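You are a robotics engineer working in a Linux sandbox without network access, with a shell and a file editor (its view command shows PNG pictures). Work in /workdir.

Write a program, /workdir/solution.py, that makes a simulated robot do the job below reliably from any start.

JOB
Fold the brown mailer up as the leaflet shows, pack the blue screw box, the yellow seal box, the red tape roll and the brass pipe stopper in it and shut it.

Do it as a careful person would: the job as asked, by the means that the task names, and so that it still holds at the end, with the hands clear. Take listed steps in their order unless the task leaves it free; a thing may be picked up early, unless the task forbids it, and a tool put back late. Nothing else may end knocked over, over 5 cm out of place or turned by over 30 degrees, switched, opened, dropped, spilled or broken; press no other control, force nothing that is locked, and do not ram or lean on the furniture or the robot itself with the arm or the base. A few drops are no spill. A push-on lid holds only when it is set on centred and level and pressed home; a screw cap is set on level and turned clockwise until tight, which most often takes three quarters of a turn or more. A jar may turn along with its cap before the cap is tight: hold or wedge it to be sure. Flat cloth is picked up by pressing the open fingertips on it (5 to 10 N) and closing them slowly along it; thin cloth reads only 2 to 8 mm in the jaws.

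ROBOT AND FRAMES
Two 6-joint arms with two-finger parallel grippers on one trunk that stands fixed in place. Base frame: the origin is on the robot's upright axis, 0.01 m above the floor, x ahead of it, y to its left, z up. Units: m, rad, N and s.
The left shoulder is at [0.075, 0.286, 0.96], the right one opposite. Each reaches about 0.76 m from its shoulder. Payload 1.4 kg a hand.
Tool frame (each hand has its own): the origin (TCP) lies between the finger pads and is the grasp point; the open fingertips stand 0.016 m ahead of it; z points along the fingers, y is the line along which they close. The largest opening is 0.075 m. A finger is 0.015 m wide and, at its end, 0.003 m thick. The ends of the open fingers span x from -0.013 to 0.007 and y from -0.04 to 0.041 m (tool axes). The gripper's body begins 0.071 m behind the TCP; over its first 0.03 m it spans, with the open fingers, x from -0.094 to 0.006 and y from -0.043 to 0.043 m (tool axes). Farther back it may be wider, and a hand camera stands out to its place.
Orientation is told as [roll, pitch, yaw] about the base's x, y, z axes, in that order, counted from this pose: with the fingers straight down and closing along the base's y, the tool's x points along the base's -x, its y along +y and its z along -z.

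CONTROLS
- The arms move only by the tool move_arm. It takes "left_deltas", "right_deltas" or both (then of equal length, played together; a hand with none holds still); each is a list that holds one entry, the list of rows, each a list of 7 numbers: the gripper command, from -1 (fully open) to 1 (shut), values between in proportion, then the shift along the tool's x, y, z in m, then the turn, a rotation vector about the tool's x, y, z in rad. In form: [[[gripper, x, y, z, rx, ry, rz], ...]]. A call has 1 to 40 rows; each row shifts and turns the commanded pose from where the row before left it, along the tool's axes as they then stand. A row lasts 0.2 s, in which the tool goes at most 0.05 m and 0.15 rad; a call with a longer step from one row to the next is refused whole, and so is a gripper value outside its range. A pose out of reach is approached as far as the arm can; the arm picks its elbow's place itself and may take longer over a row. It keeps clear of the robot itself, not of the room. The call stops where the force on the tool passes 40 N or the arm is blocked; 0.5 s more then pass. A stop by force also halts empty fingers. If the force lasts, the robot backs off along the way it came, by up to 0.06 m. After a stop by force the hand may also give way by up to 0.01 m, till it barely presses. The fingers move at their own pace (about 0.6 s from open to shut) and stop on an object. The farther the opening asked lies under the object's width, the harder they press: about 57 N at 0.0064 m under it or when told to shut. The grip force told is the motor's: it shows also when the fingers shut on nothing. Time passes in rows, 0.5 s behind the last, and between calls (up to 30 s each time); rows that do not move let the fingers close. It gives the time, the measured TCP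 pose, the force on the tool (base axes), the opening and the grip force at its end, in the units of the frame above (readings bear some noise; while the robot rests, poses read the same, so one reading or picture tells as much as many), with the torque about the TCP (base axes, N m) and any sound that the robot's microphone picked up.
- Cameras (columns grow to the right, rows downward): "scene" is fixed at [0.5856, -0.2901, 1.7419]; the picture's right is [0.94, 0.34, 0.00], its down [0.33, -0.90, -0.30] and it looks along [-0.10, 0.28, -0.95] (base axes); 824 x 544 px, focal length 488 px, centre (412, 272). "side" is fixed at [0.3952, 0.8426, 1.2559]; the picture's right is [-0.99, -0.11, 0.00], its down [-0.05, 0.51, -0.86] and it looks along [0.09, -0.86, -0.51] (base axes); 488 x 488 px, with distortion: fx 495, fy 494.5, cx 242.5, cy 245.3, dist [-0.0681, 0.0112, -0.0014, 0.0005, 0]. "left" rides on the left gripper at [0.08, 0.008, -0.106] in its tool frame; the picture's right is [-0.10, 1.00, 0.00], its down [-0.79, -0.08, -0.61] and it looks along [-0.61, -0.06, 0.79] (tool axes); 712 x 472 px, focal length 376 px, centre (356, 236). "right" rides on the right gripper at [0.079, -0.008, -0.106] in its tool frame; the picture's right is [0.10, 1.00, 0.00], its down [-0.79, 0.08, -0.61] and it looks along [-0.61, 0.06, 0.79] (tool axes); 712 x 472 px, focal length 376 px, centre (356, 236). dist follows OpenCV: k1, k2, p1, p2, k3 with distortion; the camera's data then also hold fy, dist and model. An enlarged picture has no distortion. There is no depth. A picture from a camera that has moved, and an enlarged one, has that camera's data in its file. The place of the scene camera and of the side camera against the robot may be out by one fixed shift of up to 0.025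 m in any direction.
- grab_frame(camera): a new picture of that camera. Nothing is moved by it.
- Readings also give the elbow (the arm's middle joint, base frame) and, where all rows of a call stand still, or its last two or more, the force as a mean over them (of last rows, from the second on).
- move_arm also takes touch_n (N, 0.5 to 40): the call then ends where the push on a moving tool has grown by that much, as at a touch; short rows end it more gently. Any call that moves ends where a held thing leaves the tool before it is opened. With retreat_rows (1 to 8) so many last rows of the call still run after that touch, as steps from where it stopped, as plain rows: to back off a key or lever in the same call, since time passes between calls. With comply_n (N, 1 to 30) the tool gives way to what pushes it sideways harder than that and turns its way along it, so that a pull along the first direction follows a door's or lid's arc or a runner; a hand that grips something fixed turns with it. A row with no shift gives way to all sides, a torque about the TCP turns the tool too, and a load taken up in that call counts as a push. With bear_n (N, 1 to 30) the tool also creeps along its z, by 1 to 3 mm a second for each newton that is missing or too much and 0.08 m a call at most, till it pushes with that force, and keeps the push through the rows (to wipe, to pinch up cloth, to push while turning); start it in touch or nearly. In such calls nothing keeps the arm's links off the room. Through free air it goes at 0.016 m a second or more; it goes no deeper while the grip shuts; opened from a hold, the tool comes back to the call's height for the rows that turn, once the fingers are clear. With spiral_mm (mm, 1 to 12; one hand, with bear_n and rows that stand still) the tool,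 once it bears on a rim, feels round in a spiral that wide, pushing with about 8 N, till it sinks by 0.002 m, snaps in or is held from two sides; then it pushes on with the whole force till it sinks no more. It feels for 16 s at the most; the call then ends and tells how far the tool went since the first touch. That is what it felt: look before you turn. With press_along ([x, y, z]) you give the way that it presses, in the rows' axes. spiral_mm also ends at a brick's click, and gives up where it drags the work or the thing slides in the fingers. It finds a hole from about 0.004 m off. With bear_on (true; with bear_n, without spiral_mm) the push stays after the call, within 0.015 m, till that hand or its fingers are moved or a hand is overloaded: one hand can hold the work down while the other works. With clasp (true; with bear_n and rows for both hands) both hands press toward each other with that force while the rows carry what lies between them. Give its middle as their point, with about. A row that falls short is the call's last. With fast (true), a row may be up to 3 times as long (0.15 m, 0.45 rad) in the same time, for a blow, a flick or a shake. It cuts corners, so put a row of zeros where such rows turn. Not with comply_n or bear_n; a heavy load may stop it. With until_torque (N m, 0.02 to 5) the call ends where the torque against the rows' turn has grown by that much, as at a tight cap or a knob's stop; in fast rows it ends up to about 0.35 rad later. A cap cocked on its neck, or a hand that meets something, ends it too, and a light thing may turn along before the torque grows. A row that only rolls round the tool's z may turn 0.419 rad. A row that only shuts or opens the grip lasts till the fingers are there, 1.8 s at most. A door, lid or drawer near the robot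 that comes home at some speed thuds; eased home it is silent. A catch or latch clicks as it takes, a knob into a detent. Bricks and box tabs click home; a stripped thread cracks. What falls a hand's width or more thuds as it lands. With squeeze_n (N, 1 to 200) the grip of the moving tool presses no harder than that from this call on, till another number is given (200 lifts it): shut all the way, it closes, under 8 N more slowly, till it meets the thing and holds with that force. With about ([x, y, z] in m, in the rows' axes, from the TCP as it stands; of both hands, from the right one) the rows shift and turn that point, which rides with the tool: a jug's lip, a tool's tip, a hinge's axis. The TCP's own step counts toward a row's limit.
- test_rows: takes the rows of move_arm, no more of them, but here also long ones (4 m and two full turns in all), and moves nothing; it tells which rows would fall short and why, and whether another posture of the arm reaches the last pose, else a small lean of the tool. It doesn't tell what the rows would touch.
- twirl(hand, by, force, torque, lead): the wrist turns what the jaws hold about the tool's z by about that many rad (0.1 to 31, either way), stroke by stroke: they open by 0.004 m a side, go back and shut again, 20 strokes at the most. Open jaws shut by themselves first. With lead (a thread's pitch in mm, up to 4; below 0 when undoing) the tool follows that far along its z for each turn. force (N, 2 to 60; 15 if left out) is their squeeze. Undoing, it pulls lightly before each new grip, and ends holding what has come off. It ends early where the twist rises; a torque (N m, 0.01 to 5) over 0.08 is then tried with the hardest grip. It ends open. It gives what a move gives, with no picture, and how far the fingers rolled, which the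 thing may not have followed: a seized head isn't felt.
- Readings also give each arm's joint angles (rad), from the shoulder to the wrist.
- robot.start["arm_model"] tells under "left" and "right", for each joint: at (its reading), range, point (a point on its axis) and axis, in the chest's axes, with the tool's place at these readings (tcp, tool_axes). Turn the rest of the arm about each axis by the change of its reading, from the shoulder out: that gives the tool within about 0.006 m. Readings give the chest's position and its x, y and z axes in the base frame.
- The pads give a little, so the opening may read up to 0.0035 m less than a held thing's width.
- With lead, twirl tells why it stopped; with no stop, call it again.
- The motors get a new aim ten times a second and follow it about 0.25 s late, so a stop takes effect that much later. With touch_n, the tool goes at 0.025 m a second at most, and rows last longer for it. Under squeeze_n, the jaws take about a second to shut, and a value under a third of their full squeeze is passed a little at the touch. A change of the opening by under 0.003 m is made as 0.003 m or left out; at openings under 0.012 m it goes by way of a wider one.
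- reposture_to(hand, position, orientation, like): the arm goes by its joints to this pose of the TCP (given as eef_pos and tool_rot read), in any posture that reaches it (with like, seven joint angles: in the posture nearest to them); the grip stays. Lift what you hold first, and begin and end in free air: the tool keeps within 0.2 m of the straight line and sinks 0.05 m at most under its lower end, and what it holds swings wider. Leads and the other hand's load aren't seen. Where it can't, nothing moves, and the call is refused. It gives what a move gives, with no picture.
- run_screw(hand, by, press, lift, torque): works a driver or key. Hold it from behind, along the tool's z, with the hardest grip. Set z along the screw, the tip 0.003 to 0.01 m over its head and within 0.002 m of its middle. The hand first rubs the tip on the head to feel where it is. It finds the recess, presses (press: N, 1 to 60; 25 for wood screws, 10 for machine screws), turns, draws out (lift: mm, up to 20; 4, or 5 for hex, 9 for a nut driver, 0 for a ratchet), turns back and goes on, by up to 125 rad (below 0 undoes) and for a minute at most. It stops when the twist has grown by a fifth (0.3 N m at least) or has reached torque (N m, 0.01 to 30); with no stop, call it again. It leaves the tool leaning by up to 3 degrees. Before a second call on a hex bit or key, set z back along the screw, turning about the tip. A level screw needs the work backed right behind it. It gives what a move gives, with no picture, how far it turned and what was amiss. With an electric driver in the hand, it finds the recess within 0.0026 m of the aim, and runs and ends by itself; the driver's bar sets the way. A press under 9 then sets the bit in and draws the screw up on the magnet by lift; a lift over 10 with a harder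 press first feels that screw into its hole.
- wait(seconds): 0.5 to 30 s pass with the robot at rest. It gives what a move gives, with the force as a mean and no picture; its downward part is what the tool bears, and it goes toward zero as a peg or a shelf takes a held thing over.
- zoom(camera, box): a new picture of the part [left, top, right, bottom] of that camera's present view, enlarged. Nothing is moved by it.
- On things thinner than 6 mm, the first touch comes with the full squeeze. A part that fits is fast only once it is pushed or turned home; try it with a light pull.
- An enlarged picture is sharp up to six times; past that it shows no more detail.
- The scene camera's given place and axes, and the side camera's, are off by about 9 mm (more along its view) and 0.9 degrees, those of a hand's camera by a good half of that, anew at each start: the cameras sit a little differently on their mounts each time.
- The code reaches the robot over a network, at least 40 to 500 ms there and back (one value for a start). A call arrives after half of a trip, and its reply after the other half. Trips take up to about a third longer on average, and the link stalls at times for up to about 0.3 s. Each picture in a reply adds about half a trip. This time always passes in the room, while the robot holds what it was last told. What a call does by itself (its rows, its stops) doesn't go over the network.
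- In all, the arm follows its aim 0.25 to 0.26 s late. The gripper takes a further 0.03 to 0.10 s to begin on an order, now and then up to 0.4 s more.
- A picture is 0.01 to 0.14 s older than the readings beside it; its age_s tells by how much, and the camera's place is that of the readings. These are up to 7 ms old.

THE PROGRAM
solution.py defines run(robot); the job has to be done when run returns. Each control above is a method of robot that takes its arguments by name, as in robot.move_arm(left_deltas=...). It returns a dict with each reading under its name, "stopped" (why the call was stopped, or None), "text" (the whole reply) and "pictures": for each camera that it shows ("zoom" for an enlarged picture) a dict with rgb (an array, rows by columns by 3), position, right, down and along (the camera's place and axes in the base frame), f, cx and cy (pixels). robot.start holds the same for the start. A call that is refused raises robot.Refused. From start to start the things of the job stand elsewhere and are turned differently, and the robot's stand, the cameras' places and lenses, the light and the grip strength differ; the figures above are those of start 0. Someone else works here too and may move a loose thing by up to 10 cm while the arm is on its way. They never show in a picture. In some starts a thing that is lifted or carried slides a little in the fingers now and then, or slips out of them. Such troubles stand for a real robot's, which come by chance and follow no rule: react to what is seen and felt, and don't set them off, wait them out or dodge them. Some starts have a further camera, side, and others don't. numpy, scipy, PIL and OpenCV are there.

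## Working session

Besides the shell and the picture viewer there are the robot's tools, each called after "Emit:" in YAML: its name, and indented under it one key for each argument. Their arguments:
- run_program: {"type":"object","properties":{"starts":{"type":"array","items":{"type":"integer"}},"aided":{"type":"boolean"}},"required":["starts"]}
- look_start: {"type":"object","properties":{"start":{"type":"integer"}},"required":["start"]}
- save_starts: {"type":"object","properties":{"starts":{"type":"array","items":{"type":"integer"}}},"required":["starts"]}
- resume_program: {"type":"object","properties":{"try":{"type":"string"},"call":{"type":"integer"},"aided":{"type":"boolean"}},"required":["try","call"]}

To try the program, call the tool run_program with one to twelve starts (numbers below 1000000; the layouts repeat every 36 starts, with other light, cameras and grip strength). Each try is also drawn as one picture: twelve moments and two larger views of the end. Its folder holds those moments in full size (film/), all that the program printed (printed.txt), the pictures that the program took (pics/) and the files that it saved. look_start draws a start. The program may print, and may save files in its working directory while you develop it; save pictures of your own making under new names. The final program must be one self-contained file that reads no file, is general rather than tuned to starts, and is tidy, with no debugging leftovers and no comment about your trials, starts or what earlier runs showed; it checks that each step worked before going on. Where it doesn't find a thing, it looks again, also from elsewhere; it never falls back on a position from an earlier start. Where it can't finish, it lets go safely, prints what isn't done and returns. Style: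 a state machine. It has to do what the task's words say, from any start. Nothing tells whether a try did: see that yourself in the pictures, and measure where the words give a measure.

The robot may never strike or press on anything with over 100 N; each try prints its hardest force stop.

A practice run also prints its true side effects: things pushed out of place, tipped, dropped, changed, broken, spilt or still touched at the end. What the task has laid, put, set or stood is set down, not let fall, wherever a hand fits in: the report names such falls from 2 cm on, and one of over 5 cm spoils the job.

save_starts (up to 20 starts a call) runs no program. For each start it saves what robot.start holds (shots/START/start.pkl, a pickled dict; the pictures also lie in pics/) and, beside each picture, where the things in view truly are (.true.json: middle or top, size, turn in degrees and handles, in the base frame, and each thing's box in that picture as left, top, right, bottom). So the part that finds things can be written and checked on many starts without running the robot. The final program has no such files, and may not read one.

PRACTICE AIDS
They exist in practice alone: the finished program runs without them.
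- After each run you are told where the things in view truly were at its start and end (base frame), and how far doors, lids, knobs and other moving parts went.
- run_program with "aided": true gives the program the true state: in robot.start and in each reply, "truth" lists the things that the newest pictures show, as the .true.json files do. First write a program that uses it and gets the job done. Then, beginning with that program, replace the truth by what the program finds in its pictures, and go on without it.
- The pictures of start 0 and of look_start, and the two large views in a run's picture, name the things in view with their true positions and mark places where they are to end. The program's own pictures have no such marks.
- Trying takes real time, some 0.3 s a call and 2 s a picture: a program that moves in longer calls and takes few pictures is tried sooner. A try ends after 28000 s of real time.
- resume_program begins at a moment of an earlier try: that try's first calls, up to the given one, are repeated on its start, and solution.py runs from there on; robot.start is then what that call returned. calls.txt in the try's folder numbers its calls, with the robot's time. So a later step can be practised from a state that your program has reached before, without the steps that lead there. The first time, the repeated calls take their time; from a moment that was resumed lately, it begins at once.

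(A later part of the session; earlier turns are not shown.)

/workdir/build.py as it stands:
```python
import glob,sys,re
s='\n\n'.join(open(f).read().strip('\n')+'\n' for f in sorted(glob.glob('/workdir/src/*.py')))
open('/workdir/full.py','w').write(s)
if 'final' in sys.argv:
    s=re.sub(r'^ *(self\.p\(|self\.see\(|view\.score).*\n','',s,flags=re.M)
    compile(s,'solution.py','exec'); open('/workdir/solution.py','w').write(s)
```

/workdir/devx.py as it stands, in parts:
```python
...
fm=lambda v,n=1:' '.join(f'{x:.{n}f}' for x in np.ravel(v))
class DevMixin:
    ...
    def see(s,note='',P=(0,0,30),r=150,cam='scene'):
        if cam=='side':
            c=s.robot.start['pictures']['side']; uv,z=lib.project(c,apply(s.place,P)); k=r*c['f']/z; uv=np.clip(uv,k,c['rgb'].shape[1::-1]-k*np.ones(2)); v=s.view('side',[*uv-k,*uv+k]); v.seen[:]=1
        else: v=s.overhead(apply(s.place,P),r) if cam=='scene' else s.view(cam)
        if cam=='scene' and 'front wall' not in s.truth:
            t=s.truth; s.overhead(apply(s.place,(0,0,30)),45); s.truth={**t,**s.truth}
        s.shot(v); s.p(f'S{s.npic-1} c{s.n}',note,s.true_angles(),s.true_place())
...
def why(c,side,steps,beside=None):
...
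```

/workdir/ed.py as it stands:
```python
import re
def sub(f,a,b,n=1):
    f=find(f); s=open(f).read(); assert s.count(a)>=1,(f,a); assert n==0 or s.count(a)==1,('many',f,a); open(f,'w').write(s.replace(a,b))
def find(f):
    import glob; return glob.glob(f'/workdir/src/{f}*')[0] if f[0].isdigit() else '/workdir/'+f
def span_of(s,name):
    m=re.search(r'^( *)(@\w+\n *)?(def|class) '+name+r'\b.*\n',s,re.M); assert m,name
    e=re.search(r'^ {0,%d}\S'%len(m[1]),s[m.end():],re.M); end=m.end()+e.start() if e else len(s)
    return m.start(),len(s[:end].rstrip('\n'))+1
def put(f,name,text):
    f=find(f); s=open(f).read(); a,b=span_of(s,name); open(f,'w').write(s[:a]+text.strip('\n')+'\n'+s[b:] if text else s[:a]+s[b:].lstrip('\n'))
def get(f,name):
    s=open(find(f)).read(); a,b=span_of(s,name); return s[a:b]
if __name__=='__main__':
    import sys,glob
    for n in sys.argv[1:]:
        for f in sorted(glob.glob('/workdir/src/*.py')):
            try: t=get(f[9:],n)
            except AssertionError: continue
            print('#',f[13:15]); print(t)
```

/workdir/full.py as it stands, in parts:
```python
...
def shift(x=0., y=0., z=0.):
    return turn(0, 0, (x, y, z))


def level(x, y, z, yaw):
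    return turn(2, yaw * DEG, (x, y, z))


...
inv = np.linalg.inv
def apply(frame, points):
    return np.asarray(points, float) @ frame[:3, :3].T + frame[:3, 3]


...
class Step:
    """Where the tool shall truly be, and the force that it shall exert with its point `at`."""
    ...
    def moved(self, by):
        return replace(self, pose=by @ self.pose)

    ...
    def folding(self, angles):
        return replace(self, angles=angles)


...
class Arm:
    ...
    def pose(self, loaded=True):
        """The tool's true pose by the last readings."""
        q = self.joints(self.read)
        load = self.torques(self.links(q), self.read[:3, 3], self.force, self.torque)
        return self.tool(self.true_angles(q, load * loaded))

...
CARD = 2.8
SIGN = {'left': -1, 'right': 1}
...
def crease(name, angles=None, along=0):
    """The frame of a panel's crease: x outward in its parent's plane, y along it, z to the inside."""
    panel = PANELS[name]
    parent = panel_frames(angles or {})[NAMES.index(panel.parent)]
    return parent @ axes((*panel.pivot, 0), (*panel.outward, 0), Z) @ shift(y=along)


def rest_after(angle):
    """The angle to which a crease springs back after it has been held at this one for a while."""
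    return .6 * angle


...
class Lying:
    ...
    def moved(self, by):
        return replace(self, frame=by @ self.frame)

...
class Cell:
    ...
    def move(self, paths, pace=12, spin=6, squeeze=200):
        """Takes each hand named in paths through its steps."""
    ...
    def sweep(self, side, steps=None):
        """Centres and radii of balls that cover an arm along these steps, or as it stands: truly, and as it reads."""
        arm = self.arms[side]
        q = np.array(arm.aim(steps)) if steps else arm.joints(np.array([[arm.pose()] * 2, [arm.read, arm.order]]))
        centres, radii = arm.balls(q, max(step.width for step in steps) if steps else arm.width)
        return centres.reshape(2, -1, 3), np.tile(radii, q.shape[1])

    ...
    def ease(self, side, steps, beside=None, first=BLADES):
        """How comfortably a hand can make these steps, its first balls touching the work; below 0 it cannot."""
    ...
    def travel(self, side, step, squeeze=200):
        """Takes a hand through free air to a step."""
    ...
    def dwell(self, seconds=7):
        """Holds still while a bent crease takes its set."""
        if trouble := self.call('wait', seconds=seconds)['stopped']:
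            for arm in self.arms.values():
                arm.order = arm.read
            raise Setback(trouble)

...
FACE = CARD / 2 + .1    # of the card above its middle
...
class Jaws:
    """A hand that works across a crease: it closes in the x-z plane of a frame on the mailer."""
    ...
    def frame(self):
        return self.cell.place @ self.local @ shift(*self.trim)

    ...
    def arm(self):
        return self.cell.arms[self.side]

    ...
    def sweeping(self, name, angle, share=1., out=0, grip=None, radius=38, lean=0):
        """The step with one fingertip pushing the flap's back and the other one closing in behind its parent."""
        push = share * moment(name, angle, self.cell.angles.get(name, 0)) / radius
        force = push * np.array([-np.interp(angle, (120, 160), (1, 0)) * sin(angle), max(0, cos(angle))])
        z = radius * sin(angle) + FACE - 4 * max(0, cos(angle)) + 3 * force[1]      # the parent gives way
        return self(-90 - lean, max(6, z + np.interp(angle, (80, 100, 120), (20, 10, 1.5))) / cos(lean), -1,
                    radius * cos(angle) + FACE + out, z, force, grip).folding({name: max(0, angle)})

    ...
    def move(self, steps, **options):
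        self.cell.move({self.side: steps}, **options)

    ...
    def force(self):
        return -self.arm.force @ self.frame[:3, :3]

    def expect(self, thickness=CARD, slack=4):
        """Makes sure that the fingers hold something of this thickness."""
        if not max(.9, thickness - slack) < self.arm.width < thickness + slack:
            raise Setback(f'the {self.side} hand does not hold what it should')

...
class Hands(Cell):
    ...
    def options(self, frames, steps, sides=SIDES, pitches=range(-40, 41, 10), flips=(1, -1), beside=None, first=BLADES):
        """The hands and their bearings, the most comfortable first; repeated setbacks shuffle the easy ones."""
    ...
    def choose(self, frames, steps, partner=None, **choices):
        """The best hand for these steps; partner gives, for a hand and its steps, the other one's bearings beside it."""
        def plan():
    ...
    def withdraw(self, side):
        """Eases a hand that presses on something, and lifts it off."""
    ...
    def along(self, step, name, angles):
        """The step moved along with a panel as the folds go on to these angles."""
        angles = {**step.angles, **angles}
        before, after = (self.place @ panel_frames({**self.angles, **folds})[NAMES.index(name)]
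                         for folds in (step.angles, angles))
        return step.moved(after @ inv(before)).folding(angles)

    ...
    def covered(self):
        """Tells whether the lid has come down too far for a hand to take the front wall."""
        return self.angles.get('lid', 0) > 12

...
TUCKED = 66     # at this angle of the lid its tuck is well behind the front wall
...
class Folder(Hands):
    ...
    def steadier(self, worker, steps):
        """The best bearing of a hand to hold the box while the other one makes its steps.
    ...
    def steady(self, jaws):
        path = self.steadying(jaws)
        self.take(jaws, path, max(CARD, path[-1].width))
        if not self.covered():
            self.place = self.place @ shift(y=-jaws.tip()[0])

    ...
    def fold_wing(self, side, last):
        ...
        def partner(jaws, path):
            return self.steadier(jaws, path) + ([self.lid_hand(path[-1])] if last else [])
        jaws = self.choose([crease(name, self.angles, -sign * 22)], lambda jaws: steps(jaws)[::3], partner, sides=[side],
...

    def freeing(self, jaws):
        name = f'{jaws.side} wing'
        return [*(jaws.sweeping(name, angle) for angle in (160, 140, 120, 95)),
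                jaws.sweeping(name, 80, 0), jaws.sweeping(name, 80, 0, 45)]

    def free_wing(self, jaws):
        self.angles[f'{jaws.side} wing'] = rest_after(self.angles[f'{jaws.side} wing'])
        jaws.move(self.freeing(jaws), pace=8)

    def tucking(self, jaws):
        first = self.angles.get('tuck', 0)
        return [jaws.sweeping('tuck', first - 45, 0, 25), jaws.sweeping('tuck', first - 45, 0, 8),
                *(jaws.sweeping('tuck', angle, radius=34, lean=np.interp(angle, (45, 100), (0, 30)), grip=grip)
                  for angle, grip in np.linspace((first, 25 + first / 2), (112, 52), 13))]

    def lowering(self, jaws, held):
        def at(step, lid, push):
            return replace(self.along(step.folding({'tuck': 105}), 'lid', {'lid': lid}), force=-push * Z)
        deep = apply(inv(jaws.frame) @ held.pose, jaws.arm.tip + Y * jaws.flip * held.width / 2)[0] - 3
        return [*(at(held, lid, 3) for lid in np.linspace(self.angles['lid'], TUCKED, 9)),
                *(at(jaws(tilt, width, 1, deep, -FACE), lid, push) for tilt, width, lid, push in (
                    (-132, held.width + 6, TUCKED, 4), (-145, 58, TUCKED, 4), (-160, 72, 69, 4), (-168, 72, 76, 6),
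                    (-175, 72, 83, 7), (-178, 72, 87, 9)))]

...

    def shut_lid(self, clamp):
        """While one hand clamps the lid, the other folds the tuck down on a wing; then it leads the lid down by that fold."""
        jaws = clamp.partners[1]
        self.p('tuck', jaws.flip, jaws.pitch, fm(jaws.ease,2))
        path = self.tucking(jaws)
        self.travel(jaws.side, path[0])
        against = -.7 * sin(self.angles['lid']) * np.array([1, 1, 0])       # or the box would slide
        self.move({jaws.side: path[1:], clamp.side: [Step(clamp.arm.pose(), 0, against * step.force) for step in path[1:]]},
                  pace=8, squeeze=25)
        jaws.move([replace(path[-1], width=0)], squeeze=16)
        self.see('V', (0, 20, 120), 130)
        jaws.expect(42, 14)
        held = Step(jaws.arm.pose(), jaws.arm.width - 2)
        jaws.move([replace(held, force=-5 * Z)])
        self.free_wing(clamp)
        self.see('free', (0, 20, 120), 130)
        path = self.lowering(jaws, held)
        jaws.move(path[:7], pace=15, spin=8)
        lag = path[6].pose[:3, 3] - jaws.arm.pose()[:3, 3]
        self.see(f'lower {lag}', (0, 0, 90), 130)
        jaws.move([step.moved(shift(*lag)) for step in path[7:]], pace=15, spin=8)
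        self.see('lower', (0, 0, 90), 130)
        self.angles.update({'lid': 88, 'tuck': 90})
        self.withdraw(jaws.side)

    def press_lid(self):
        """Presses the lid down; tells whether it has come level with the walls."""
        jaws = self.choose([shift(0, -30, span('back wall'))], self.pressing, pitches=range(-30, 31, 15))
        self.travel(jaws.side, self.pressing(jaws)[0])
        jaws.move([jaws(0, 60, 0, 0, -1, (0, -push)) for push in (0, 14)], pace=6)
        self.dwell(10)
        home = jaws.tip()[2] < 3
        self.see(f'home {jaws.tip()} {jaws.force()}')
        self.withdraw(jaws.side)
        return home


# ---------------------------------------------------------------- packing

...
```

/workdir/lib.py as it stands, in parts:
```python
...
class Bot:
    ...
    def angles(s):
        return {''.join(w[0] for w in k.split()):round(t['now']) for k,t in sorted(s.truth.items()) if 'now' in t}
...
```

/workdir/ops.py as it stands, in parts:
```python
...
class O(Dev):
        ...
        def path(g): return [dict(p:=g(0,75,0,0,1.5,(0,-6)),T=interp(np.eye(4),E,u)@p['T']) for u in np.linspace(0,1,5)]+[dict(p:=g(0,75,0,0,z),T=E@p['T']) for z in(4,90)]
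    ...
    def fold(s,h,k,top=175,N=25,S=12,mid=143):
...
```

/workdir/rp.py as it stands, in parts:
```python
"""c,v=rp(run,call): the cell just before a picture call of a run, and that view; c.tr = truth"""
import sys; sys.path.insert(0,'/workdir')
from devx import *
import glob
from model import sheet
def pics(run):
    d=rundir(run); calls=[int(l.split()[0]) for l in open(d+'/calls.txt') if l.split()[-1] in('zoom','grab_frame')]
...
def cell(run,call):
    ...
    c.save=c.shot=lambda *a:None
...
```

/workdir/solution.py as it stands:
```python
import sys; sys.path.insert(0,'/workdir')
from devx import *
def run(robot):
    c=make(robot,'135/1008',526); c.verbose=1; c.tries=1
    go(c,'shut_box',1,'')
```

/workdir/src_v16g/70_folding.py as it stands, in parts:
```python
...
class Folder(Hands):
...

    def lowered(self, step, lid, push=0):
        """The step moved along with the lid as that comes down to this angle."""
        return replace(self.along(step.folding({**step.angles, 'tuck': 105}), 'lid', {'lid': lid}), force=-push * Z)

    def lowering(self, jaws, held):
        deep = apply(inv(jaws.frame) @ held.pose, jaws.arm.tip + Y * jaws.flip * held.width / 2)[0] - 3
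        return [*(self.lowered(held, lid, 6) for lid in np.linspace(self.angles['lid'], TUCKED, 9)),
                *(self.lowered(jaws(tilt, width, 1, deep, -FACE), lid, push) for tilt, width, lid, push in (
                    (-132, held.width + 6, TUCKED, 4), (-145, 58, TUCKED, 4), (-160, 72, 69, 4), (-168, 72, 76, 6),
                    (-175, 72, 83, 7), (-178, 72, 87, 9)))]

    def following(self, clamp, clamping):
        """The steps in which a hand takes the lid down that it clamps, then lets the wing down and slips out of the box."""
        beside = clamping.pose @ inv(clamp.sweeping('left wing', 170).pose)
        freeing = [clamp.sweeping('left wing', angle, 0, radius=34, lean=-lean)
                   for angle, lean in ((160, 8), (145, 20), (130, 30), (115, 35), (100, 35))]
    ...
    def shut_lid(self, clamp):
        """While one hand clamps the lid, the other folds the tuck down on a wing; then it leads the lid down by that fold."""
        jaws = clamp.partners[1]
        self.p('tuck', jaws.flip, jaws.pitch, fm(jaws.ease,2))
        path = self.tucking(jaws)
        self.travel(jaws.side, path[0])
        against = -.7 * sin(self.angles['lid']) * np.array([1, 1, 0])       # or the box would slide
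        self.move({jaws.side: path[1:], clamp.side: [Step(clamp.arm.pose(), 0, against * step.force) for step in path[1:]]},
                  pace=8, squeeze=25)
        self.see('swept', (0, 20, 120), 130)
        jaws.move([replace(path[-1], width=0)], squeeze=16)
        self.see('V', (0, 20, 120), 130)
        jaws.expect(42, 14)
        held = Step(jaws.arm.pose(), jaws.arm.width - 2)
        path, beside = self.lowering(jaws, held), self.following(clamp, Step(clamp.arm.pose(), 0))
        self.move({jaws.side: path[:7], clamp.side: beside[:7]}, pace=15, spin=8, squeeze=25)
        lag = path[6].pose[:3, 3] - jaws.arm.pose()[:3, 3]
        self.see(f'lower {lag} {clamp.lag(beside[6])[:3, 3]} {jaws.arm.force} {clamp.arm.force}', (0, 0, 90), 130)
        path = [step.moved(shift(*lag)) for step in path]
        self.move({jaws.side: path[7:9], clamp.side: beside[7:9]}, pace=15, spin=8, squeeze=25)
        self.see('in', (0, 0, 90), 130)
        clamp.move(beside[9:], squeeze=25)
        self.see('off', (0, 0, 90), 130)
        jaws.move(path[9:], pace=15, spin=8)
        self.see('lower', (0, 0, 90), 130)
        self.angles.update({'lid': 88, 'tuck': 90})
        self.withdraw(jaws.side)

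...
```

```bash
cd /workdir && ./sl 140_start1008 shut_box 60 260; cat v.py | head -30; ls runs/140_start1008 | head -30
```

```text
== 526 shut_box
V0 c527 0.51/136 d -0 6 -0 1 | llw103 l55 rlw102 tf45
V1 c527 0.53/138 d -0 5 -0 1 | llw103 l55 rlw102 tf45
V2 c527 0.74/195 d 1 5 0 1 | llw103 l55 rlw102 tf45
V3 c527 0.76/202 d -0 5 0 1 | llw103 l55 rlw102 tf45
V4 c527 0.84/228 d -0 5 -0 1 | llw103 l55 rlw102 tf45
V5 c527 0.57/152 d -0 5 -0 1 | llw103 l55 rlw102 tf45
V6 c527 0.53/149 d -0 5 -0 1 | llw103 l55 rlw102 tf45
V7 c527 0.83/226 d -0 6 0 1 l=58/12 tf=40/67 llw=80/0 | llw103 l55 rlw102 tf45
V8 c528 0.90/246 d -0 -0 -0 0 | llw103 l55 rlw102 tf45
choose left -1 48 -82 25 95 ease 0.24 | -1 39 87 0 | -1 36 25 -22
 c530 take in -19.2 1.6 3.9 out 20.0 3.9 a-0.1 w39.2 F 2 0 12
 c532 fold_wing in -30.7 0.6 7.9 out -30.8 0.9 a-91.1 w7.0 F 3 0 1
S9 c533 sweep llw172 l49 rlw102 tf45 @-3 2 -1 y-1 t0
tuck -1 36 0.24
 c539 shut_lid in -22.5 -16.0 29.4 out -41.8 -7.0 a-117.9 w41.2 F 5 -3 1
S10 c540 V llw172 l49 rlw102 tf115 @-1 7 -1 y6 t0
 c541 shut_lid in -21.2 -13.5 30.5 out -40.1 -4.8 a-118.2 w40.0 F 7 -0 -4
  c542 STOP stopped in row 2 (right hand): the held thing left the tool; the commanded pose is now the measured one
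 c543 free_wing in 56.6 0.7 37.5 out 56.5 -20.5 a-90.2 w58.0 F 0 -1 0
S11 c544 free llw103 l66 rlw102 tf68 @-19 19 -1 y7 t0 yellow:50 28 10/3/0
 c545 shut_lid in -34.9 -24.1 59.7 out -44.5 22.9 a-104.6 w38.0 F 1 -1 -1
S12 c546 lower [6.4 6.5 8.3] llw103 l75 rlw102 tf68 @-20 22 -1 y7 t0
 c547 shut_lid in -0.8 -2.3 83.1 out -54.3 35.2 a-138.2 w71.8 F 15 -5 -11
S13 c548 lower llw103 l83 rlw102 tf66 @-21 22 -1 y6 t0
V14 c552 0.59/167 d -22 17 -0 5 | llw103 l55 tf66
choose left -1 0 0 -30 65 ease 0.33
 c554 press_lid in -27.6 -3.1 4.6 out 32.4 5.1 a0.5 w60.0 F 2 1 25
S15 c556 home [ 2.6 -2.7  4.4] [ -2.6  -1.6 -23.6] llw103 l88 rlw102 tf25 @0 7 -1 y0 t0
V16 c559 0.43/132 d 0 3 -0 1 | llw103 l55 tf44
V17 c559 0.54/141 d 0 3 -0 1 | llw103 l55 tf44
V18 c559 0.76/202 d 1 2 0 1 | llw103 l55 tf44
V19 c559 0.84/221 d 0 2 1 1 | llw103 l55 tf44
V20 c559 0.86/232 d -0 2 -0 1 | llw103 l55 tf44
V21 c559 0.56/150 d -0 2 -0 1 | llw103 l55 tf44
V22 c559 0.54/146 d -0 2 -0 1 | llw103 l55 tf44
V23 c559 0.81/221 d 0 2 0 1 l=58/15 tf=42/66 llw=80/0 | llw103 l55 tf44
!! 559 the lid does not stay shut
   at shut_box
S24 c560 failed llw103 l55 tf44 @1 2 -1 y-1 t0 yellow:51 29 10/2/0
import sys,glob,cv2
from model import sheet
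a=sys.argv[1:]
d=sorted(glob.glob('/workdir/runs/*'))[-1] if a[0]=='-' else glob.glob('/workdir/runs/%03d_start%s'%(int(a[0].split('/')[0]),(a[0]+'/*').split('/')[1]))[0]
n=len(glob.glob(d+'/v*.png')); idx=[i%n for i in (eval(a[3],{'n':n}) if len(a)>3 else range(n))]
sheet([cv2.imread(f'{d}/{a[4] if len(a)>4 else "v"}{i}.png')[...,::-1] for i in idx],int(a[1]),float(a[2]),labels=idx)
calls.txt
film
film.png
log.txt
pics
printed.txt
r0.pkl
r0.png
r1.pkl
r1.png
r10.pkl
r10.png
r11.pkl
r11.png
r12.pkl
r12.png
r13.pkl
r13.png
r14.pkl
r14.png
r15.pkl
r15.png
r16.pkl
r16.png
r17.pkl
r17.png
r18.pkl
r18.png
r19.pkl
r19.png
```

```bash
cd /workdir && python3 - <<'E'
from ed import *
put('70','fold_wing','''
    def winging(self, jaws, angle, share=1, out=0, grip=None):
        """The step that pushes a wing; under a low lid, nearer to the crease, so as to stay above the side wall."""
        return jaws.sweeping(f'{jaws.side} wing', angle, share, out, grip, 30 if self.covered() else 38)

    def fold_wing(self, side, last):
        """Pushes a wing of the lid round and clamps it against the lid, while the other hand holds the box.

        After the last wing that other hand has to reach the tuck.
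        """
        name, sign, first = f'{side} wing', SIGN[side], self.angles.get(f'{side} wing', 0)

        def steps(jaws):
            return [self.winging(jaws, first - 50, 0, 45), self.winging(jaws, first - 50, 0, 12),
                    *(self.winging(jaws, angle) for angle in np.linspace(first, 160, 17)),
                    *[self.winging(jaws, 170, grip=0)] * 3]

        def partner(jaws, path):
            return self.steadier(jaws, path) + ([self.lid_hand(jaws, path[-1])] if last else [])
        jaws = self.choose([crease(name, self.angles, -sign * 22)], lambda jaws: steps(jaws)[::3], partner, sides=[side],
                           pitches=[-sign * pitch for pitch in (42, 48, 54)], flips=[sign])
        self.steady(jaws.partners[0])
        self.travel(side, steps(jaws)[0])
        jaws.move(steps(jaws)[1:], pace=8, spin=4, squeeze=25)
        self.see('sweep', (sign * 50, 20, 90), 130)
        jaws.expect(3 * CARD)
        self.angles[name] = 172
        self.dwell()
        return jaws
''')
put('70','freeing','''
    def freeing(self, jaws):
        return [*(self.winging(jaws, angle) for angle in (160, 140, 120, 95)),
                self.winging(jaws, 80, 0), self.winging(jaws, 80, 0, 45)]
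''')
put('70','free_wing','''
    def free_wing(self, jaws):
        name = f'{jaws.side} wing'
        self.angles[name] = rest_after(self.angles[name])
        jaws.move(self.freeing(jaws), pace=8)
''')
put('70','lowering','''
    def lowered(self, step, lid, push=0):
        """The step moved along with the lid as that comes down to this angle."""
        return replace(self.along(step.folding({**step.angles, 'tuck': 105}), 'lid', {'lid': lid}), force=-push * Z)

    def leading(self, step, push=0):
        return [self.lowered(step, lid, push) for lid in np.linspace(self.angles['lid'], TUCKED, 9)]

    def lowering(self, jaws, held):
        deep = apply(inv(jaws.frame) @ held.pose, jaws.arm.tip + Y * jaws.flip * held.width / 2)[0] - 3
        return [*self.leading(held, 3),
                *(self.lowered(jaws(tilt, width, 1, deep, -FACE), lid, push) for tilt, width, lid, push in (
                    (-132, held.width + 6, TUCKED, 4), (-145, 58, TUCKED, 4), (-160, 72, 69, 4), (-168, 72, 76, 6),
                    (-175, 72, 83, 7), (-178, 72, 87, 9)))]
''')
put('70','lid_hand','''
    def lid_hand(self, clamp, clamping):
        """The best bearing of the right hand to shut the lid that the left one clamps."""
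        def steps(jaws):
            return self.tucking(jaws)[::2] + self.lowering(jaws, self.tucking(jaws)[-1])[::2]
        jaws = self.options([crease('tuck', self.angles, -25)], steps, ['right'], (28, 36, 44),
                            beside=self.sweep('left', [clamping]))[0]
        if self.covered():
            low = [self.lowered(step, TUCKED) for step in [clamping, *self.freeing(clamp)[1::2]]]
            jaws.ease = min(jaws.ease, self.ease('left', low, self.sweep('right', steps(jaws)[-4:-3])))
        return jaws
''')
E
python3 build.py; cat > /tmp/b.py <<'E'
import sys; sys.path.insert(0,'/workdir')
from rp import *
c=cell('135/1008',493); c.tries=0; c.things={}; c.leaflet=None
class Stop(Exception): pass
def table(x,y,yaw,verbose=0):
    out=[]
    for lid in (0,46):
        c.place=level(x,y,c.height,yaw); c.angles.update({'lid':lid,'left wing':103 if lid else 0,'tuck':55 if lid else 43})
        def wr(plan):
            j=plan(); out.append(f'{100*j.ease:.0f}'); raise Stop
        c.within_reach=wr
        try: c.fold_wing('left',True)
        except Stop: pass
    if verbose:
      for pitch in (30,36,42,48,54):
        j=Jaws(c,'left',crease('left wing',c.angles,22),-1,pitch); st=c.winging(j,170,grip=0); r=c.lid_hand(j,st)
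        b=c.sweep('right',c.lowering(r,c.tucking(r)[-1])[8:9])
        for s in [st,*c.freeing(j)[3::2]]: print(pitch,r.pitch,fm(s.width,0),why(c,'left',[c.lowered(s,66)],b))
    return f'{yaw}: '+'/'.join(out)
table(365,30,-92,1)
for x in (340,365,390):
  for y in (-30,10,50,90,130): print(x,y,*[table(x,y,yaw) for yaw in (-86,-92,-98,-104,-110)],sep=' ; ',flush=True)
E
time python3 /tmp/b.py
```

```text
30 36 0 lee 0.03(J4-@0o) trunk 60 oth 60 clut 958 card 23:low/17@0 q 50 146 -85 34 93 50 146 -85 34 93
30 36 44 lee 0.08(J4-@0o) trunk 58 oth 58 clut 958 card 18:T/27@0 q 51 146 -82 29 89 51 146 -82 29 89
30 36 50 lee 0.28(J5-@0o) trunk 62 oth 62 clut 958 card 19:T/27@0 q 46 144 -64 20 76 46 144 -64 20 76
36 36 0 lee -0.02(J4-@0o) trunk 51 oth 51 clut 958 card 22:low/17@0 q 48 150 -87 42 94 48 150 -87 42 94
36 36 44 lee 0.01(J4-@0o) trunk 50 oth 50 clut 958 card 24:T/27@0 q 50 150 -86 36 90 50 150 -86 36 90
36 36 50 lee 0.28(J4-@0o) trunk 56 oth 56 clut 958 card 24:T/27@0 q 45 149 -71 26 80 45 149 -71 26 80
42 36 0 lee -0.06(J4-@0o) trunk 35 oth 35 clut 958 card 21:lwt/17@0 q 47 154 -90 50 94 47 154 -90 50 94
42 36 44 lee -0.05(J4-@0o) trunk 33 oth 33 clut 958 card 28:T/21@0 q 48 154 -90 44 91 48 154 -90 44 91
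42 36 50 lee 0.17(J4-@0o) trunk 43 oth 43 clut 958 card 29:T/21@0 q 44 154 -78 33 83 44 154 -78 33 83
48 36 0 lee -0.10(J4-@0o) trunk 21 oth 21 clut 958 card 18:low/31@0 q 45 157 -92 59 95 45 157 -92 59 95
48 36 44 lee -0.11(J4-@0o) trunk 18 oth 18 clut 958 card 32:low/17@0 q 47 158 -93 53 93 47 158 -93 53 93
48 36 50 lee 0.06(J4-@0o) trunk 27 oth 27 clut 958 card 34:T/21@0 q 43 158 -83 41 85 43 158 -83 41 85
54 44 0 lee -0.12(J4-@0o) trunk 10 oth 10 clut 958 card 14:l/18@0 q 43 160 -93 68 97 43 160 -93 68 97
54 44 44 lee -0.17(J4-@0o) trunk 5 oth 5 clut 958 card 27:low/17@0 q 46 162 -95 62 94 46 162 -95 62 94
54 44 50 lee -0.03(J4-@0o) trunk 13 oth 13 clut 958 card 39:T/21@0 q 42 162 -88 49 87 42 162 -88 49 87
340 ; -30 ; -86: -105/-141 ; -92: 8/-122 ; -98: 12/-106 ; -104: 11/8 ; -110: 8/8
340 ; 10 ; -86: 8/-142 ; -92: 13/-123 ; -98: 12/-6 ; -104: 11/11 ; -110: 8/8
340 ; 50 ; -86: 17/-140 ; -92: 13/-118 ; -98: 12/3 ; -104: 11/11 ; -110: 8/8
340 ; 90 ; -86: 17/-129 ; -92: 13/-4 ; -98: 11/12 ; -104: 11/11 ; -110: 8/8
340 ; 130 ; -86: -113/-6 ; -92: 13/13 ; -98: 11/12 ; -104: 10/11 ; -110: 3/8
365 ; -30 ; -86: -2/-125 ; -92: 11/-109 ; -98: 24/4 ; -104: 25/15 ; -110: 16/24
365 ; 10 ; -86: 10/-126 ; -92: 24/-109 ; -98: 25/6 ; -104: 25/17 ; -110: 13/24
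365 ; 50 ; -86: 10/-124 ; -92: 27/-6 ; -98: 25/14 ; -104: 19/26 ; -110: 7/25
365 ; 90 ; -86: -113/-115 ; -92: 21/7 ; -98: 26/19 ; -104: 17/26 ; -110: -2/25
365 ; 130 ; -86: -113/4 ; -92: 3/16 ; -98: 22/27 ; -104: 7/25 ; -110: -114/24
390 ; -30 ; -86: 0/-112 ; -92: 12/1 ; -98: 27/14 ; -104: 20/24 ; -110: -113/29
390 ; 10 ; -86: -5/-113 ; -92: 20/1 ; -98: 30/16 ; -104: 20/27 ; -110: -116/29
390 ; 50 ; -86: -115/-110 ; -92: 12/6 ; -98: 29/17 ; -104: 14/29 ; -110: -121/29
390 ; 90 ; -86: -113/-4 ; -92: -113/17 ; -98: 22/28 ; -104: 4/29 ; -110: -126/29
390 ; 130 ; -86: -113/12 ; -92: -113/24 ; -98: 10/29 ; -104: -108/27 ; -110: -130/25
real	0m59.042s
user	0m54.148s
sys	0m5.064s
```

```bash
cd /workdir && python3 - <<'E'
from ed import *
sub('70',"pitches=[-sign * pitch for pitch in (42, 48, 54)], flips=[sign])","pitches=-sign * np.arange(30 if self.covered() else 42, 55, 6), flips=[sign])")
put('70','shut_lid','''
    def shut_lid(self, clamp):
        """While one hand clamps the lid, the other folds the tuck down on a wing; then it leads the lid down by that fold.

        A lid that has been down before does not spring up into that grip, so there the clamping hand goes along.
        """
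        def lower(part, lag):
            paths = {jaws.side: [step.moved(lag) for step in path[part]], clamp.side: beside[part]}
            self.move({side: steps for side, steps in paths.items() if steps}, 15, 8, 25 if beside else 200)
        jaws = clamp.partners[1]
        self.p('tuck', jaws.flip, jaws.pitch, fm(jaws.ease,2))
        path = self.tucking(jaws)
        self.travel(jaws.side, path[0])
        against = -.7 * sin(self.angles['lid']) * np.array([1, 1, 0])       # or the box would slide
        self.move({jaws.side: path[1:], clamp.side: [Step(clamp.arm.pose(), 0, against * step.force) for step in path[1:]]},
                  pace=8, squeeze=25)
        jaws.move([replace(path[-1], width=0)], squeeze=16)
        self.see('V', (0, 20, 120), 130)
        jaws.expect(42, 14)
        held = Step(jaws.arm.pose(), jaws.arm.width - 2)
        path, beside = self.lowering(jaws, held), self.leading(Step(clamp.arm.pose(), 0)) if self.covered() else []
        if not beside:
            jaws.move([replace(held, force=-5 * Z)])
            self.free_wing(clamp)
        lower(slice(7), shift())
        lag = shift(*path[6].pose[:3, 3] - jaws.arm.pose()[:3, 3])
        self.see(f'lower {lag[:3, 3]}', (0, 0, 90), 130)
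        lower(slice(7, 9), lag)
        self.see('in', (0, 0, 90), 130)
        if beside:
            off = beside[0].pose @ inv(self.winging(clamp, 170).pose)
            clamp.move([self.lowered(step.moved(off), TUCKED) for step in self.freeing(clamp)], pace=8)
            self.see('off', (0, 0, 90), 130)
        lower(slice(9, None), lag)
        self.see('lower', (0, 0, 90), 130)
        self.angles.update({'lid': 88, 'tuck': 90, 'left wing': self.angles['right wing']})
        self.withdraw(jaws.side)
''')
E
python3 ed.py send Step aim; ./rs 135/1008 526 shut_box 1 "" "c.verbose=1; c.tries=1"
```

```text
# 50
    def send(self, orders, pace, spin, squeeze):
        """Plays lists of (pose, opening), one for each hand, with at most pace and spin to a row."""
        marks = {side: [(self.arms[side].order, None)] for side in orders}
        for k in range(max(map(len, orders.values()))):
            goals = {side: path[min(k, len(path) - 1)] for side, path in orders.items()}
            ways = [to_vector(inv(marks[side][-1][0]) @ goals[side][0]) for side in orders]
            count = int(max(max(norm(way[:3]) / pace, norm(way[3:]) / spin) for way in ways) - 1e-6) + 1
            for side, (pose, opening) in goals.items():
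                marks[side] += [(between(marks[side][-1][0], pose, (i + 1) / count), opening) for i in range(count)]
        rows = {side + '_deltas': [[[float(np.clip(1 - 2 * opening / OPEN, -1, 1)),
                                     *(to_vector(inv(last) @ pose) * np.repeat([.001, DEG], 3)).tolist()]
                                    for (last, _), (pose, opening) in zip(path, path[1:41])]]
                for side, path in marks.items()}
        reply = self.call('move_arm', **rows, squeeze_n=squeeze)
        trouble = reply['stopped'] or 'out of reach' in reply['text'] and 'a pose was out of reach'
        eased = (not any(arm.load for arm in self.arms.values())        # card that gives way feels like a loss
                 and re.search(r'row (\d+).*left the tool', trouble or ''))
        done = int(eased[1]) if eased else 40
        rest = {side: path[done + 1:] or path[-1:] for side, path in marks.items()}
        for side, arm in self.arms.items():
            if side in marks:
                arm.order, arm.opening = marks[side][:done + 1][-1]
                arm.squeeze = squeeze
            if reply['stopped'] or trouble and side in marks:
                rest.setdefault(side, [(arm.order, arm.opening)])
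                arm.order = arm.read
        if trouble and not eased:
            raise Setback(trouble)
        if eased or max(map(len, marks.values())) > done + 1:
            self.send(rest, pace, spin, squeeze)

# 20
@dataclass
class Step:
    """Where the tool shall truly be, and the force that it shall exert with its point `at`."""
    pose: np.ndarray
    width: float
    force: np.ndarray = field(default_factory=lambda: np.zeros(3))
    at: np.ndarray = field(default_factory=lambda: TIP)
    angles: dict = field(default_factory=dict)      # the folds that have changed by this step
    place: np.ndarray = None                        # where the mailer has been drawn to by then

    def moved(self, by):
        return replace(self, pose=by @ self.pose)

    def back(self, distance, width):
        return replace(self, pose=self.pose @ shift(z=-distance), width=width, force=np.zeros(3))

    def folding(self, angles):
        return replace(self, angles=angles)

# 20
    def aim(self, steps):
        """For each step the true joint angles, and those that have to be ordered for it."""
        poses = np.array([step.pose for step in steps])
        q = self.joints(poses)
        load = self.torques(self.links(q), carried(poses, [step.at for step in steps]),
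                            -np.array([step.force for step in steps]))
        load /= np.maximum(1, abs(load / SERVO).max(-1, keepdims=True) / STRAIN)
        return q, self.undrifted(poses) - self.sag(q, load) - load / SERVO
```

Emit:
resume_program:
  try: "135_start1008"
  call: 526
  aided: true

```text
start 1008: the program ran to its end; ended at 1684 s after 16 calls; force stops 0; side effects: order box lid is still touched; order box flap is still touched; order box left dust is still touched; picture: runs/141_start1008/film.png
truly, at the start (base frame, m): brown mailer middle [0.387, 0.088, 0.747], turned -18.0 degrees; blue screw box middle [0.653, -0.206, 0.758], turned -65.0 degrees; brown mailer inside top [0.388, 0.092, 0.749], turned -18.0 degrees; yellow seal box middle [0.685, -0.127, 0.758], turned -65.0 degrees; red tape roll middle [0.57, -0.169, 0.758], turned -69.0 degrees; brass pipe stopper middle [0.589, -0.241, 0.76], turned -69.0 degrees; brown mailer left outer wall middle [0.267, 0.126, 0.747], turned to -0.0 degrees (shut 90.0, open 0.0); brown mailer left front ear middle [0.251, 0.039, 0.747], turned to -0.0 degrees (shut 90.0, open 0.0); brown mailer left wall top middle [0.232, 0.137, 0.747], turned to 0.0 degrees (shut 90.0, open 0.0); brown mailer front wall middle [0.36, 0.004, 0.747], turned to 0.0 degrees (shut 90.0, open 0.0); brown mailer left back ear middle [0.304, 0.206, 0.747], turned to 0.0 degrees (shut 90.0, open 0.0); brown mailer back wall middle [0.414, 0.173, 0.747], turned to -0.0 degrees (shut 90.0, open 0.0); brown mailer left inner wall middle [0.199, 0.148, 0.747], turned to 0.0 degrees (shut 90.0, open 0.0); brown mailer right outer wall middle [0.507, 0.05, 0.747], turned to -0.0 degrees (shut 90.0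, open 0.0); brown mailer left lid wing middle [0.339, 0.288, 0.747], turned to 0.0 degrees (shut 90.0, open 0.0); brown mailer right front ear middle [0.47, -0.03, 0.747], turned to -0.0 degrees (shut 90.0, open 0.0)
truly, at the end (base frame, m): brown mailer middle [0.37, 0.038, 0.748], turned -89.0 degrees; blue screw box middle [0.635, -0.202, 0.758], turned -62.0 degrees; yellow seal box middle [0.399, -0.009, 0.757], turned 4.0 degrees; red tape roll middle [0.566, -0.163, 0.758], turned -70.0 degrees; brass pipe stopper middle [0.589, -0.236, 0.76], turned -75.0 degrees; brown mailer left lid wing middle [0.382, 0.096, 0.846], turned to 172.0 degrees (shut 90.0, open 0.0); brown mailer left wall top middle [0.369, 0.128, 0.814], turned to 88.9 degrees (shut 90.0, open 0.0); brown mailer tuck flap middle [0.337, 0.037, 0.856], turned to 115.0 degrees (shut 90.0, open 0.0); brown mailer right lid wing middle [0.372, -0.039, 0.83], turned to 102.0 degrees (shut 90.0, open 0.0); brown mailer lid middle [0.386, 0.038, 0.849], turned to 50.1 degrees (shut 90.0, open 0.0); brown mailer left inner wall middle [0.369, 0.124, 0.782], turned to 90.4 degrees (shut 90.0, open 0.0); brown mailer left outer wall middle [0.368, 0.131, 0.781], turned to 89.6 degrees (shut 90.0, open 0.0); brown mailer right wall top middle [0.373, -0.053, 0.813], turned to 88.5 degrees (shut 90.0, open 0.0); brown mailer left front ear middle [0.337, 0.127, 0.78], turned to 89.5 degrees (shut 90.0, open 0.0); brown mailer right inner wall middle [0.373, -0.049, 0.781], turned to 90.8 degrees (shut 90.0, open 0.0); brown mailer back wall middle [0.427, 0.039, 0.78], turned to 89.8 degrees (shut 90.0, open 0.0)
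truly, parts that move: brown mailer left outer wall turns from 90 (shut) to 0 (open) degrees: -0 at the start, -0 to 89.6 on the way, 89.6 at the end; brown mailer left front ear turns from 90 (shut) to 0 (open) degrees: -0 at the start, -0 to 89.5 on the way, 89.5 at the end; brown mailer left wall top turns from 90 (shut) to 0 (open) degrees: 0 at the start, 0 to 89 on the way, 88.9 at the end; brown mailer front wall turns from 90 (shut) to 0 (open) degrees: 0 at the start, 0 to 90.9 on the way, 90.6 at the end; brown mailer left back ear turns from 90 (shut) to 0 (open) degrees: 0 at the start, 0 to 89.5 on the way, 89.5 at the end; brown mailer back wall turns from 90 (shut) to 0 (open) degrees: -0 at the start, -0 to 91.2 on the way, 89.8 at the end; brown mailer left inner wall turns from 90 (shut) to 0 (open) degrees: 0 at the start, 0 to 90.4 on the way, 90.4 at the end; brown mailer right outer wall turns from 90 (shut) to 0 (open) degrees: -0 at the start, -0 to 89.9 on the way, 89.6 at the end
Setback in shut_box: DevMixin.move() takes 2 positional arguments but 5 were given
```

```bash
cd /workdir && python3 - <<'E'
from ed import *
put('70','free_wing','''
    def free_wing(self, jaws, carried_by=np.eye(4)):
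        name = f'{jaws.side} wing'
        self.angles[name] = rest_after(self.angles[name])
        jaws.move([step.moved(carried_by) for step in self.freeing(jaws)], pace=8)
''')
sub('70',"15, 8, 25 if beside else 200)","pace=15, spin=8,\n                      squeeze=25 if beside else 200)")
E
python3 - <<'E'
import sys; sys.path.insert(0,'/workdir')
from ed import *
put('70','free_wing','''
    def free_wing(self, jaws, placed=lambda step: step):
        name = f'{jaws.side} wing'
        self.angles[name] = rest_after(self.angles[name])
        jaws.move([placed(step) for step in self.freeing(jaws)], pace=8)
''')
sub('70','''            off = beside[0].pose @ inv(self.winging(clamp, 170).pose)
            clamp.move([self.lowered(step.moved(off), TUCKED) for step in self.freeing(clamp)], pace=8)
''','''            off = beside[0].pose @ inv(self.winging(clamp, 170, 0).pose)
            self.free_wing(clamp, lambda step: self.lowered(step.moved(off), TUCKED))
''')
E
python3 build.py; python3 - <<'E'
import sys; sys.path.insert(0,'/workdir')
from rp import *
c=cell('135/1008',493); c.angles.update({'lid':46,'left wing':103})
j=Jaws(c,'left',crease('left wing',c.angles,22),-1,42)
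for s in [c.winging(j,170,0),c.winging(j,170),*c.freeing(j)]:
    print(fm(s.width), [fm(apply(inv(j.frame)@s.pose, j.arm.tip+Y*j.flip*f*s.width/2)) for f in(-1,0,1)], fm(s.force@j.frame[:3,:3]))
E
```

```text
8.2 ['-24.7 0.0 6.7', '-24.7 0.0 2.6', '-24.7 0.0 -1.5'] 0.0 0.0 0.0
8.2 ['-24.7 0.0 6.7', '-24.7 0.0 2.6', '-24.7 0.0 -1.5'] 0.0 0.0 0.0
13.3 ['-23.3 -0.0 11.8', '-23.3 -0.0 5.1', '-23.3 -0.0 -1.5'] 0.0 0.0 0.0
22.3 ['-18.1 0.0 20.8', '-18.1 -0.0 9.6', '-18.1 -0.0 -1.5'] -1.9 0.0 0.0
29.0 ['-10.2 -0.0 27.5', '-10.2 -0.0 13.0', '-10.2 -0.0 -1.5'] -2.4 0.0 -0.0
43.9 ['2.2 -0.0 31.4', '2.2 -0.0 9.4', '2.2 -0.0 -12.5'] 1.3 -0.0 -0.0
50.3 ['10.1 0.0 30.3', '10.1 0.0 5.2', '10.1 0.0 -20.0'] 0.0 0.0 0.0
50.3 ['55.1 -0.0 30.3', '55.1 -0.0 5.2', '55.1 -0.0 -20.0'] 0.0 0.0 0.0
```

```bash
cd /workdir && python3 - <<'E'
from ed import *
sub('70','self.winging(clamp, 170, 0).pose','self.winging(clamp, 170).pose')
E
./rs 135/1008 526 shut_box 1 "" "c.verbose=1; c.tries=1"
```

```text
(no output)
```

Emit:
resume_program:
  try: "135_start1008"
  call: 526
  aided: true

```text
start 1008: the program ran to its end; ended at 1758 s after 39 calls; force stops 0; side effects: none; picture: runs/142_start1008/film.png
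truly, at the start (base frame, m): brown mailer middle [0.387, 0.088, 0.747], turned -18.0 degrees; blue screw box middle [0.653, -0.206, 0.758], turned -65.0 degrees; brown mailer inside top [0.388, 0.092, 0.749], turned -18.0 degrees; yellow seal box middle [0.685, -0.127, 0.758], turned -65.0 degrees; red tape roll middle [0.57, -0.169, 0.758], turned -69.0 degrees; brass pipe stopper middle [0.589, -0.241, 0.76], turned -69.0 degrees; brown mailer left outer wall middle [0.267, 0.126, 0.747], turned to -0.0 degrees (shut 90.0, open 0.0); brown mailer left front ear middle [0.251, 0.039, 0.747], turned to -0.0 degrees (shut 90.0, open 0.0); brown mailer left wall top middle [0.232, 0.137, 0.747], turned to 0.0 degrees (shut 90.0, open 0.0); brown mailer front wall middle [0.36, 0.004, 0.747], turned to 0.0 degrees (shut 90.0, open 0.0); brown mailer left back ear middle [0.304, 0.206, 0.747], turned to 0.0 degrees (shut 90.0, open 0.0); brown mailer back wall middle [0.414, 0.173, 0.747], turned to -0.0 degrees (shut 90.0, open 0.0); brown mailer left inner wall middle [0.199, 0.148, 0.747], turned to 0.0 degrees (shut 90.0, open 0.0); brown mailer right outer wall middle [0.507, 0.05, 0.747], turned to -0.0 degrees (shut 90.0, open 0.0); brown mailer left lid wing middle [0.339, 0.288, 0.747], turned to 0.0 degrees (shut 90.0, open 0.0); brown mailer right front ear middle [0.47, -0.03, 0.747], turned to -0.0 degrees (shut 90.0, open 0.0)
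truly, at the end (base frame, m): brown mailer middle [0.447, 0.196, 0.747], turned -63.0 degrees; blue screw box middle [0.635, -0.202, 0.758], turned -62.0 degrees; brown mailer inside top [0.451, 0.198, 0.749], turned -63.0 degrees; yellow seal box middle [0.447, 0.251, 0.757], turned 29.0 degrees; red tape roll middle [0.566, -0.163, 0.758], turned -70.0 degrees; brass pipe stopper middle [0.589, -0.236, 0.76], turned -75.0 degrees; brown mailer left wall top middle [0.407, 0.277, 0.812], turned to 90.5 degrees (shut 90.0, open 0.0); brown mailer left front ear middle [0.379, 0.263, 0.779], turned to 89.5 degrees (shut 90.0, open 0.0); brown mailer left outer wall middle [0.406, 0.28, 0.78], turned to 89.6 degrees (shut 90.0, open 0.0); brown mailer left inner wall middle [0.409, 0.274, 0.78], turned to 88.9 degrees (shut 90.0, open 0.0); brown mailer left lid wing middle [0.418, 0.257, 0.791], turned to 127.8 degrees (shut 90.0, open 0.0); brown mailer front wall middle [0.396, 0.171, 0.779], turned to 89.2 degrees (shut 90.0, open 0.0); brown mailer tuck flap middle [0.399, 0.172, 0.779], turned to 88.3 degrees (shut 90.0, open 0.0); brown mailer lid middle [0.448, 0.196, 0.81], turned to 91.3 degrees (shut 90.0, open 0.0); brown mailer back wall middle [0.497, 0.221, 0.78], turned to 91.1 degrees (shut 90.0, open 0.0)
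truly, parts that move: brown mailer left outer wall turns from 90 (shut) to 0 (open) degrees: -0 at the start, -0 to 89.6 on the way, 89.6 at the end; brown mailer left front ear turns from 90 (shut) to 0 (open) degrees: -0 at the start, -0 to 89.5 on the way, 89.5 at the end; brown mailer left wall top turns from 90 (shut) to 0 (open) degrees: 0 at the start, 0 to 90.5 on the way, 90.5 at the end; brown mailer front wall turns from 90 (shut) to 0 (open) degrees: 0 at the start, 0 to 90.9 on the way, 89.2 at the end; brown mailer left back ear turns from 90 (shut) to 0 (open) degrees: 0 at the start, 0 to 0 on the way, 0 at the end; brown mailer back wall turns from 90 (shut) to 0 (open) degrees: -0 at the start, -0 to 91.2 on the way, 91.1 at the end; brown mailer left inner wall turns from 90 (shut) to 0 (open) degrees: 0 at the start, 0 to 90.4 on the way, 88.9 at the end; brown mailer right outer wall turns from 90 (shut) to 0 (open) degrees: -0 at the start, -0 to 89.9 on the way, 89.6 at the end
The mailer is folded, packed and shut.
```

```bash
cd /workdir && ./sl 142_start1008 shut_box 60 200 | grep -v "^V[0-7] "
```

```text
== 526 shut_box
V8 c528 0.90/246 d -0 -0 -0 0 | llw103 l55 rlw102 tf45
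choose left -1 36 -82 25 95 ease 0.18 | -1 39 87 0 | -1 36 25 -22
 c530 take in -19.9 1.4 3.8 out 19.5 3.7 a-0.1 w39.4 F 1 0 13
 c532 fold_wing in -23.8 -0.2 5.6 out -23.8 -0.4 a-90.5 w6.0 F 4 -1 -0
S9 c533 sweep llw172 l47 rlw102 tf45 @-3 2 -1 y-1 t0
tuck -1 36 0.18
 c539 shut_lid in -26.4 -17.2 24.4 out -44.4 -11.3 a-116.7 w40.0 F 3 -1 -0
S10 c540 V llw172 l49 rlw102 tf115 @2 9 0 y9 t0
  c541 STOP stopped in row 3 (right hand): the held thing left the tool; the commanded pose is now the measured one
S11 c543 lower [ 4.  -1.3  2.1] llw172 l64 rlw102 tf113 @2 10 -1 y9 t0
S12 c545 in llw172 l68 rlw102 tf112 @2 11 -1 y9 t0
 c546 free_wing in 45.7 -11.8 38.5 out 48.1 -7.1 a-87.1 w49.2 F 1 -10 -5
S13 c548 off llw155 l72 rlw102 tf103 @-51 8 31 y15 t20 yellow:44 27 26/3/20
S14 c551 lower llw154 l72 rlw102 tf103 @-51 8 32 y15 t21 yellow:43 27 26/2/21
V15 c555 0.50/142 d -146 74 -0 35 | llw103 l60 tf104
V16 c555 0.50/142 d -146 74 1 35 | llw103 l60 tf104
V17 c558 0.71/148 d -164 64 -1 35 | llw103 l60 rlw102 tf104
choose left -1 0 0 -30 65 ease 0.33
 c560 press_lid in -31.1 -3.9 7.1 out 28.9 6.9 a-0.3 w60.0 F 2 2 29
S18 c562 home [-0.3 -2.8 -2.5] [  0.4  -0.5 -16.1] llw128 l91 rlw102 tf88 @-1 0 -0 y0 t0 yellow:-49 25 10/2/0
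V19 c565 0.40/143 d -2 -2 0 -0 | llw128 l91 tf88
V20 c565 0.61/185 d -3 -1 0 0 | llw128 l91 tf88
V21 c565 0.53/157 d -3 -1 0 0 | llw128 l91 tf88
V22 c565 0.44/124 d -2 -2 0 0 | llw128 l91 tf88
V23 c565 0.44/121 d -2 -2 0 0 | llw128 l91 tf88
V24 c565 0.67/188 d -2 -2 0 0 | llw128 l91 tf88
V25 c565 0.74/205 d -2 -2 0 0 | llw128 l91 tf88
V26 c565 0.74/205 d -2 -2 0 0 | llw128 l91 tf88
```

```bash
cd /workdir && ls runs/142_start1008/*.png | tr '\n' ' ' | sed 's#runs/142_start1008/##g'; python3 v.py - 2 1 "[12,13]" r; sed -n '/^54[4-9]/p' runs/142_start1008/calls.txt; ls runs/142_start1008/film
```

```text
film.png r0.png r1.png r10.png r11.png r12.png r13.png r14.png r15.png r16.png r17.png r18.png r19.png r2.png r20.png r21.png r22.png r23.png r24.png r25.png r26.png r3.png r4.png r5.png r6.png r7.png r8.png r9.png v0.png v1.png v10.png v11.png v12.png v13.png v14.png v15.png v16.png v17.png v18.png v19.png v2.png v20.png v21.png v22.png v23.png v24.png v25.png v26.png v3.png v4.png v5.png v6.png v7.png v8.png v9.png 544 1689.3 s move_arm
545 1689.6 s zoom
546 1693.4 s move_arm
547 1693.7 s zoom
548 1694.1 s zoom
549 1697.1 s move_arm
00_1627s.png
01_1627s.png
02_1627s.png
03_1714s.png
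04_1714s.png
05_1714s.png
06_1714s.png
07_1714s.png
08_1714s.png
09_1758s.png
10_1758s.png
11_1758s.png
```

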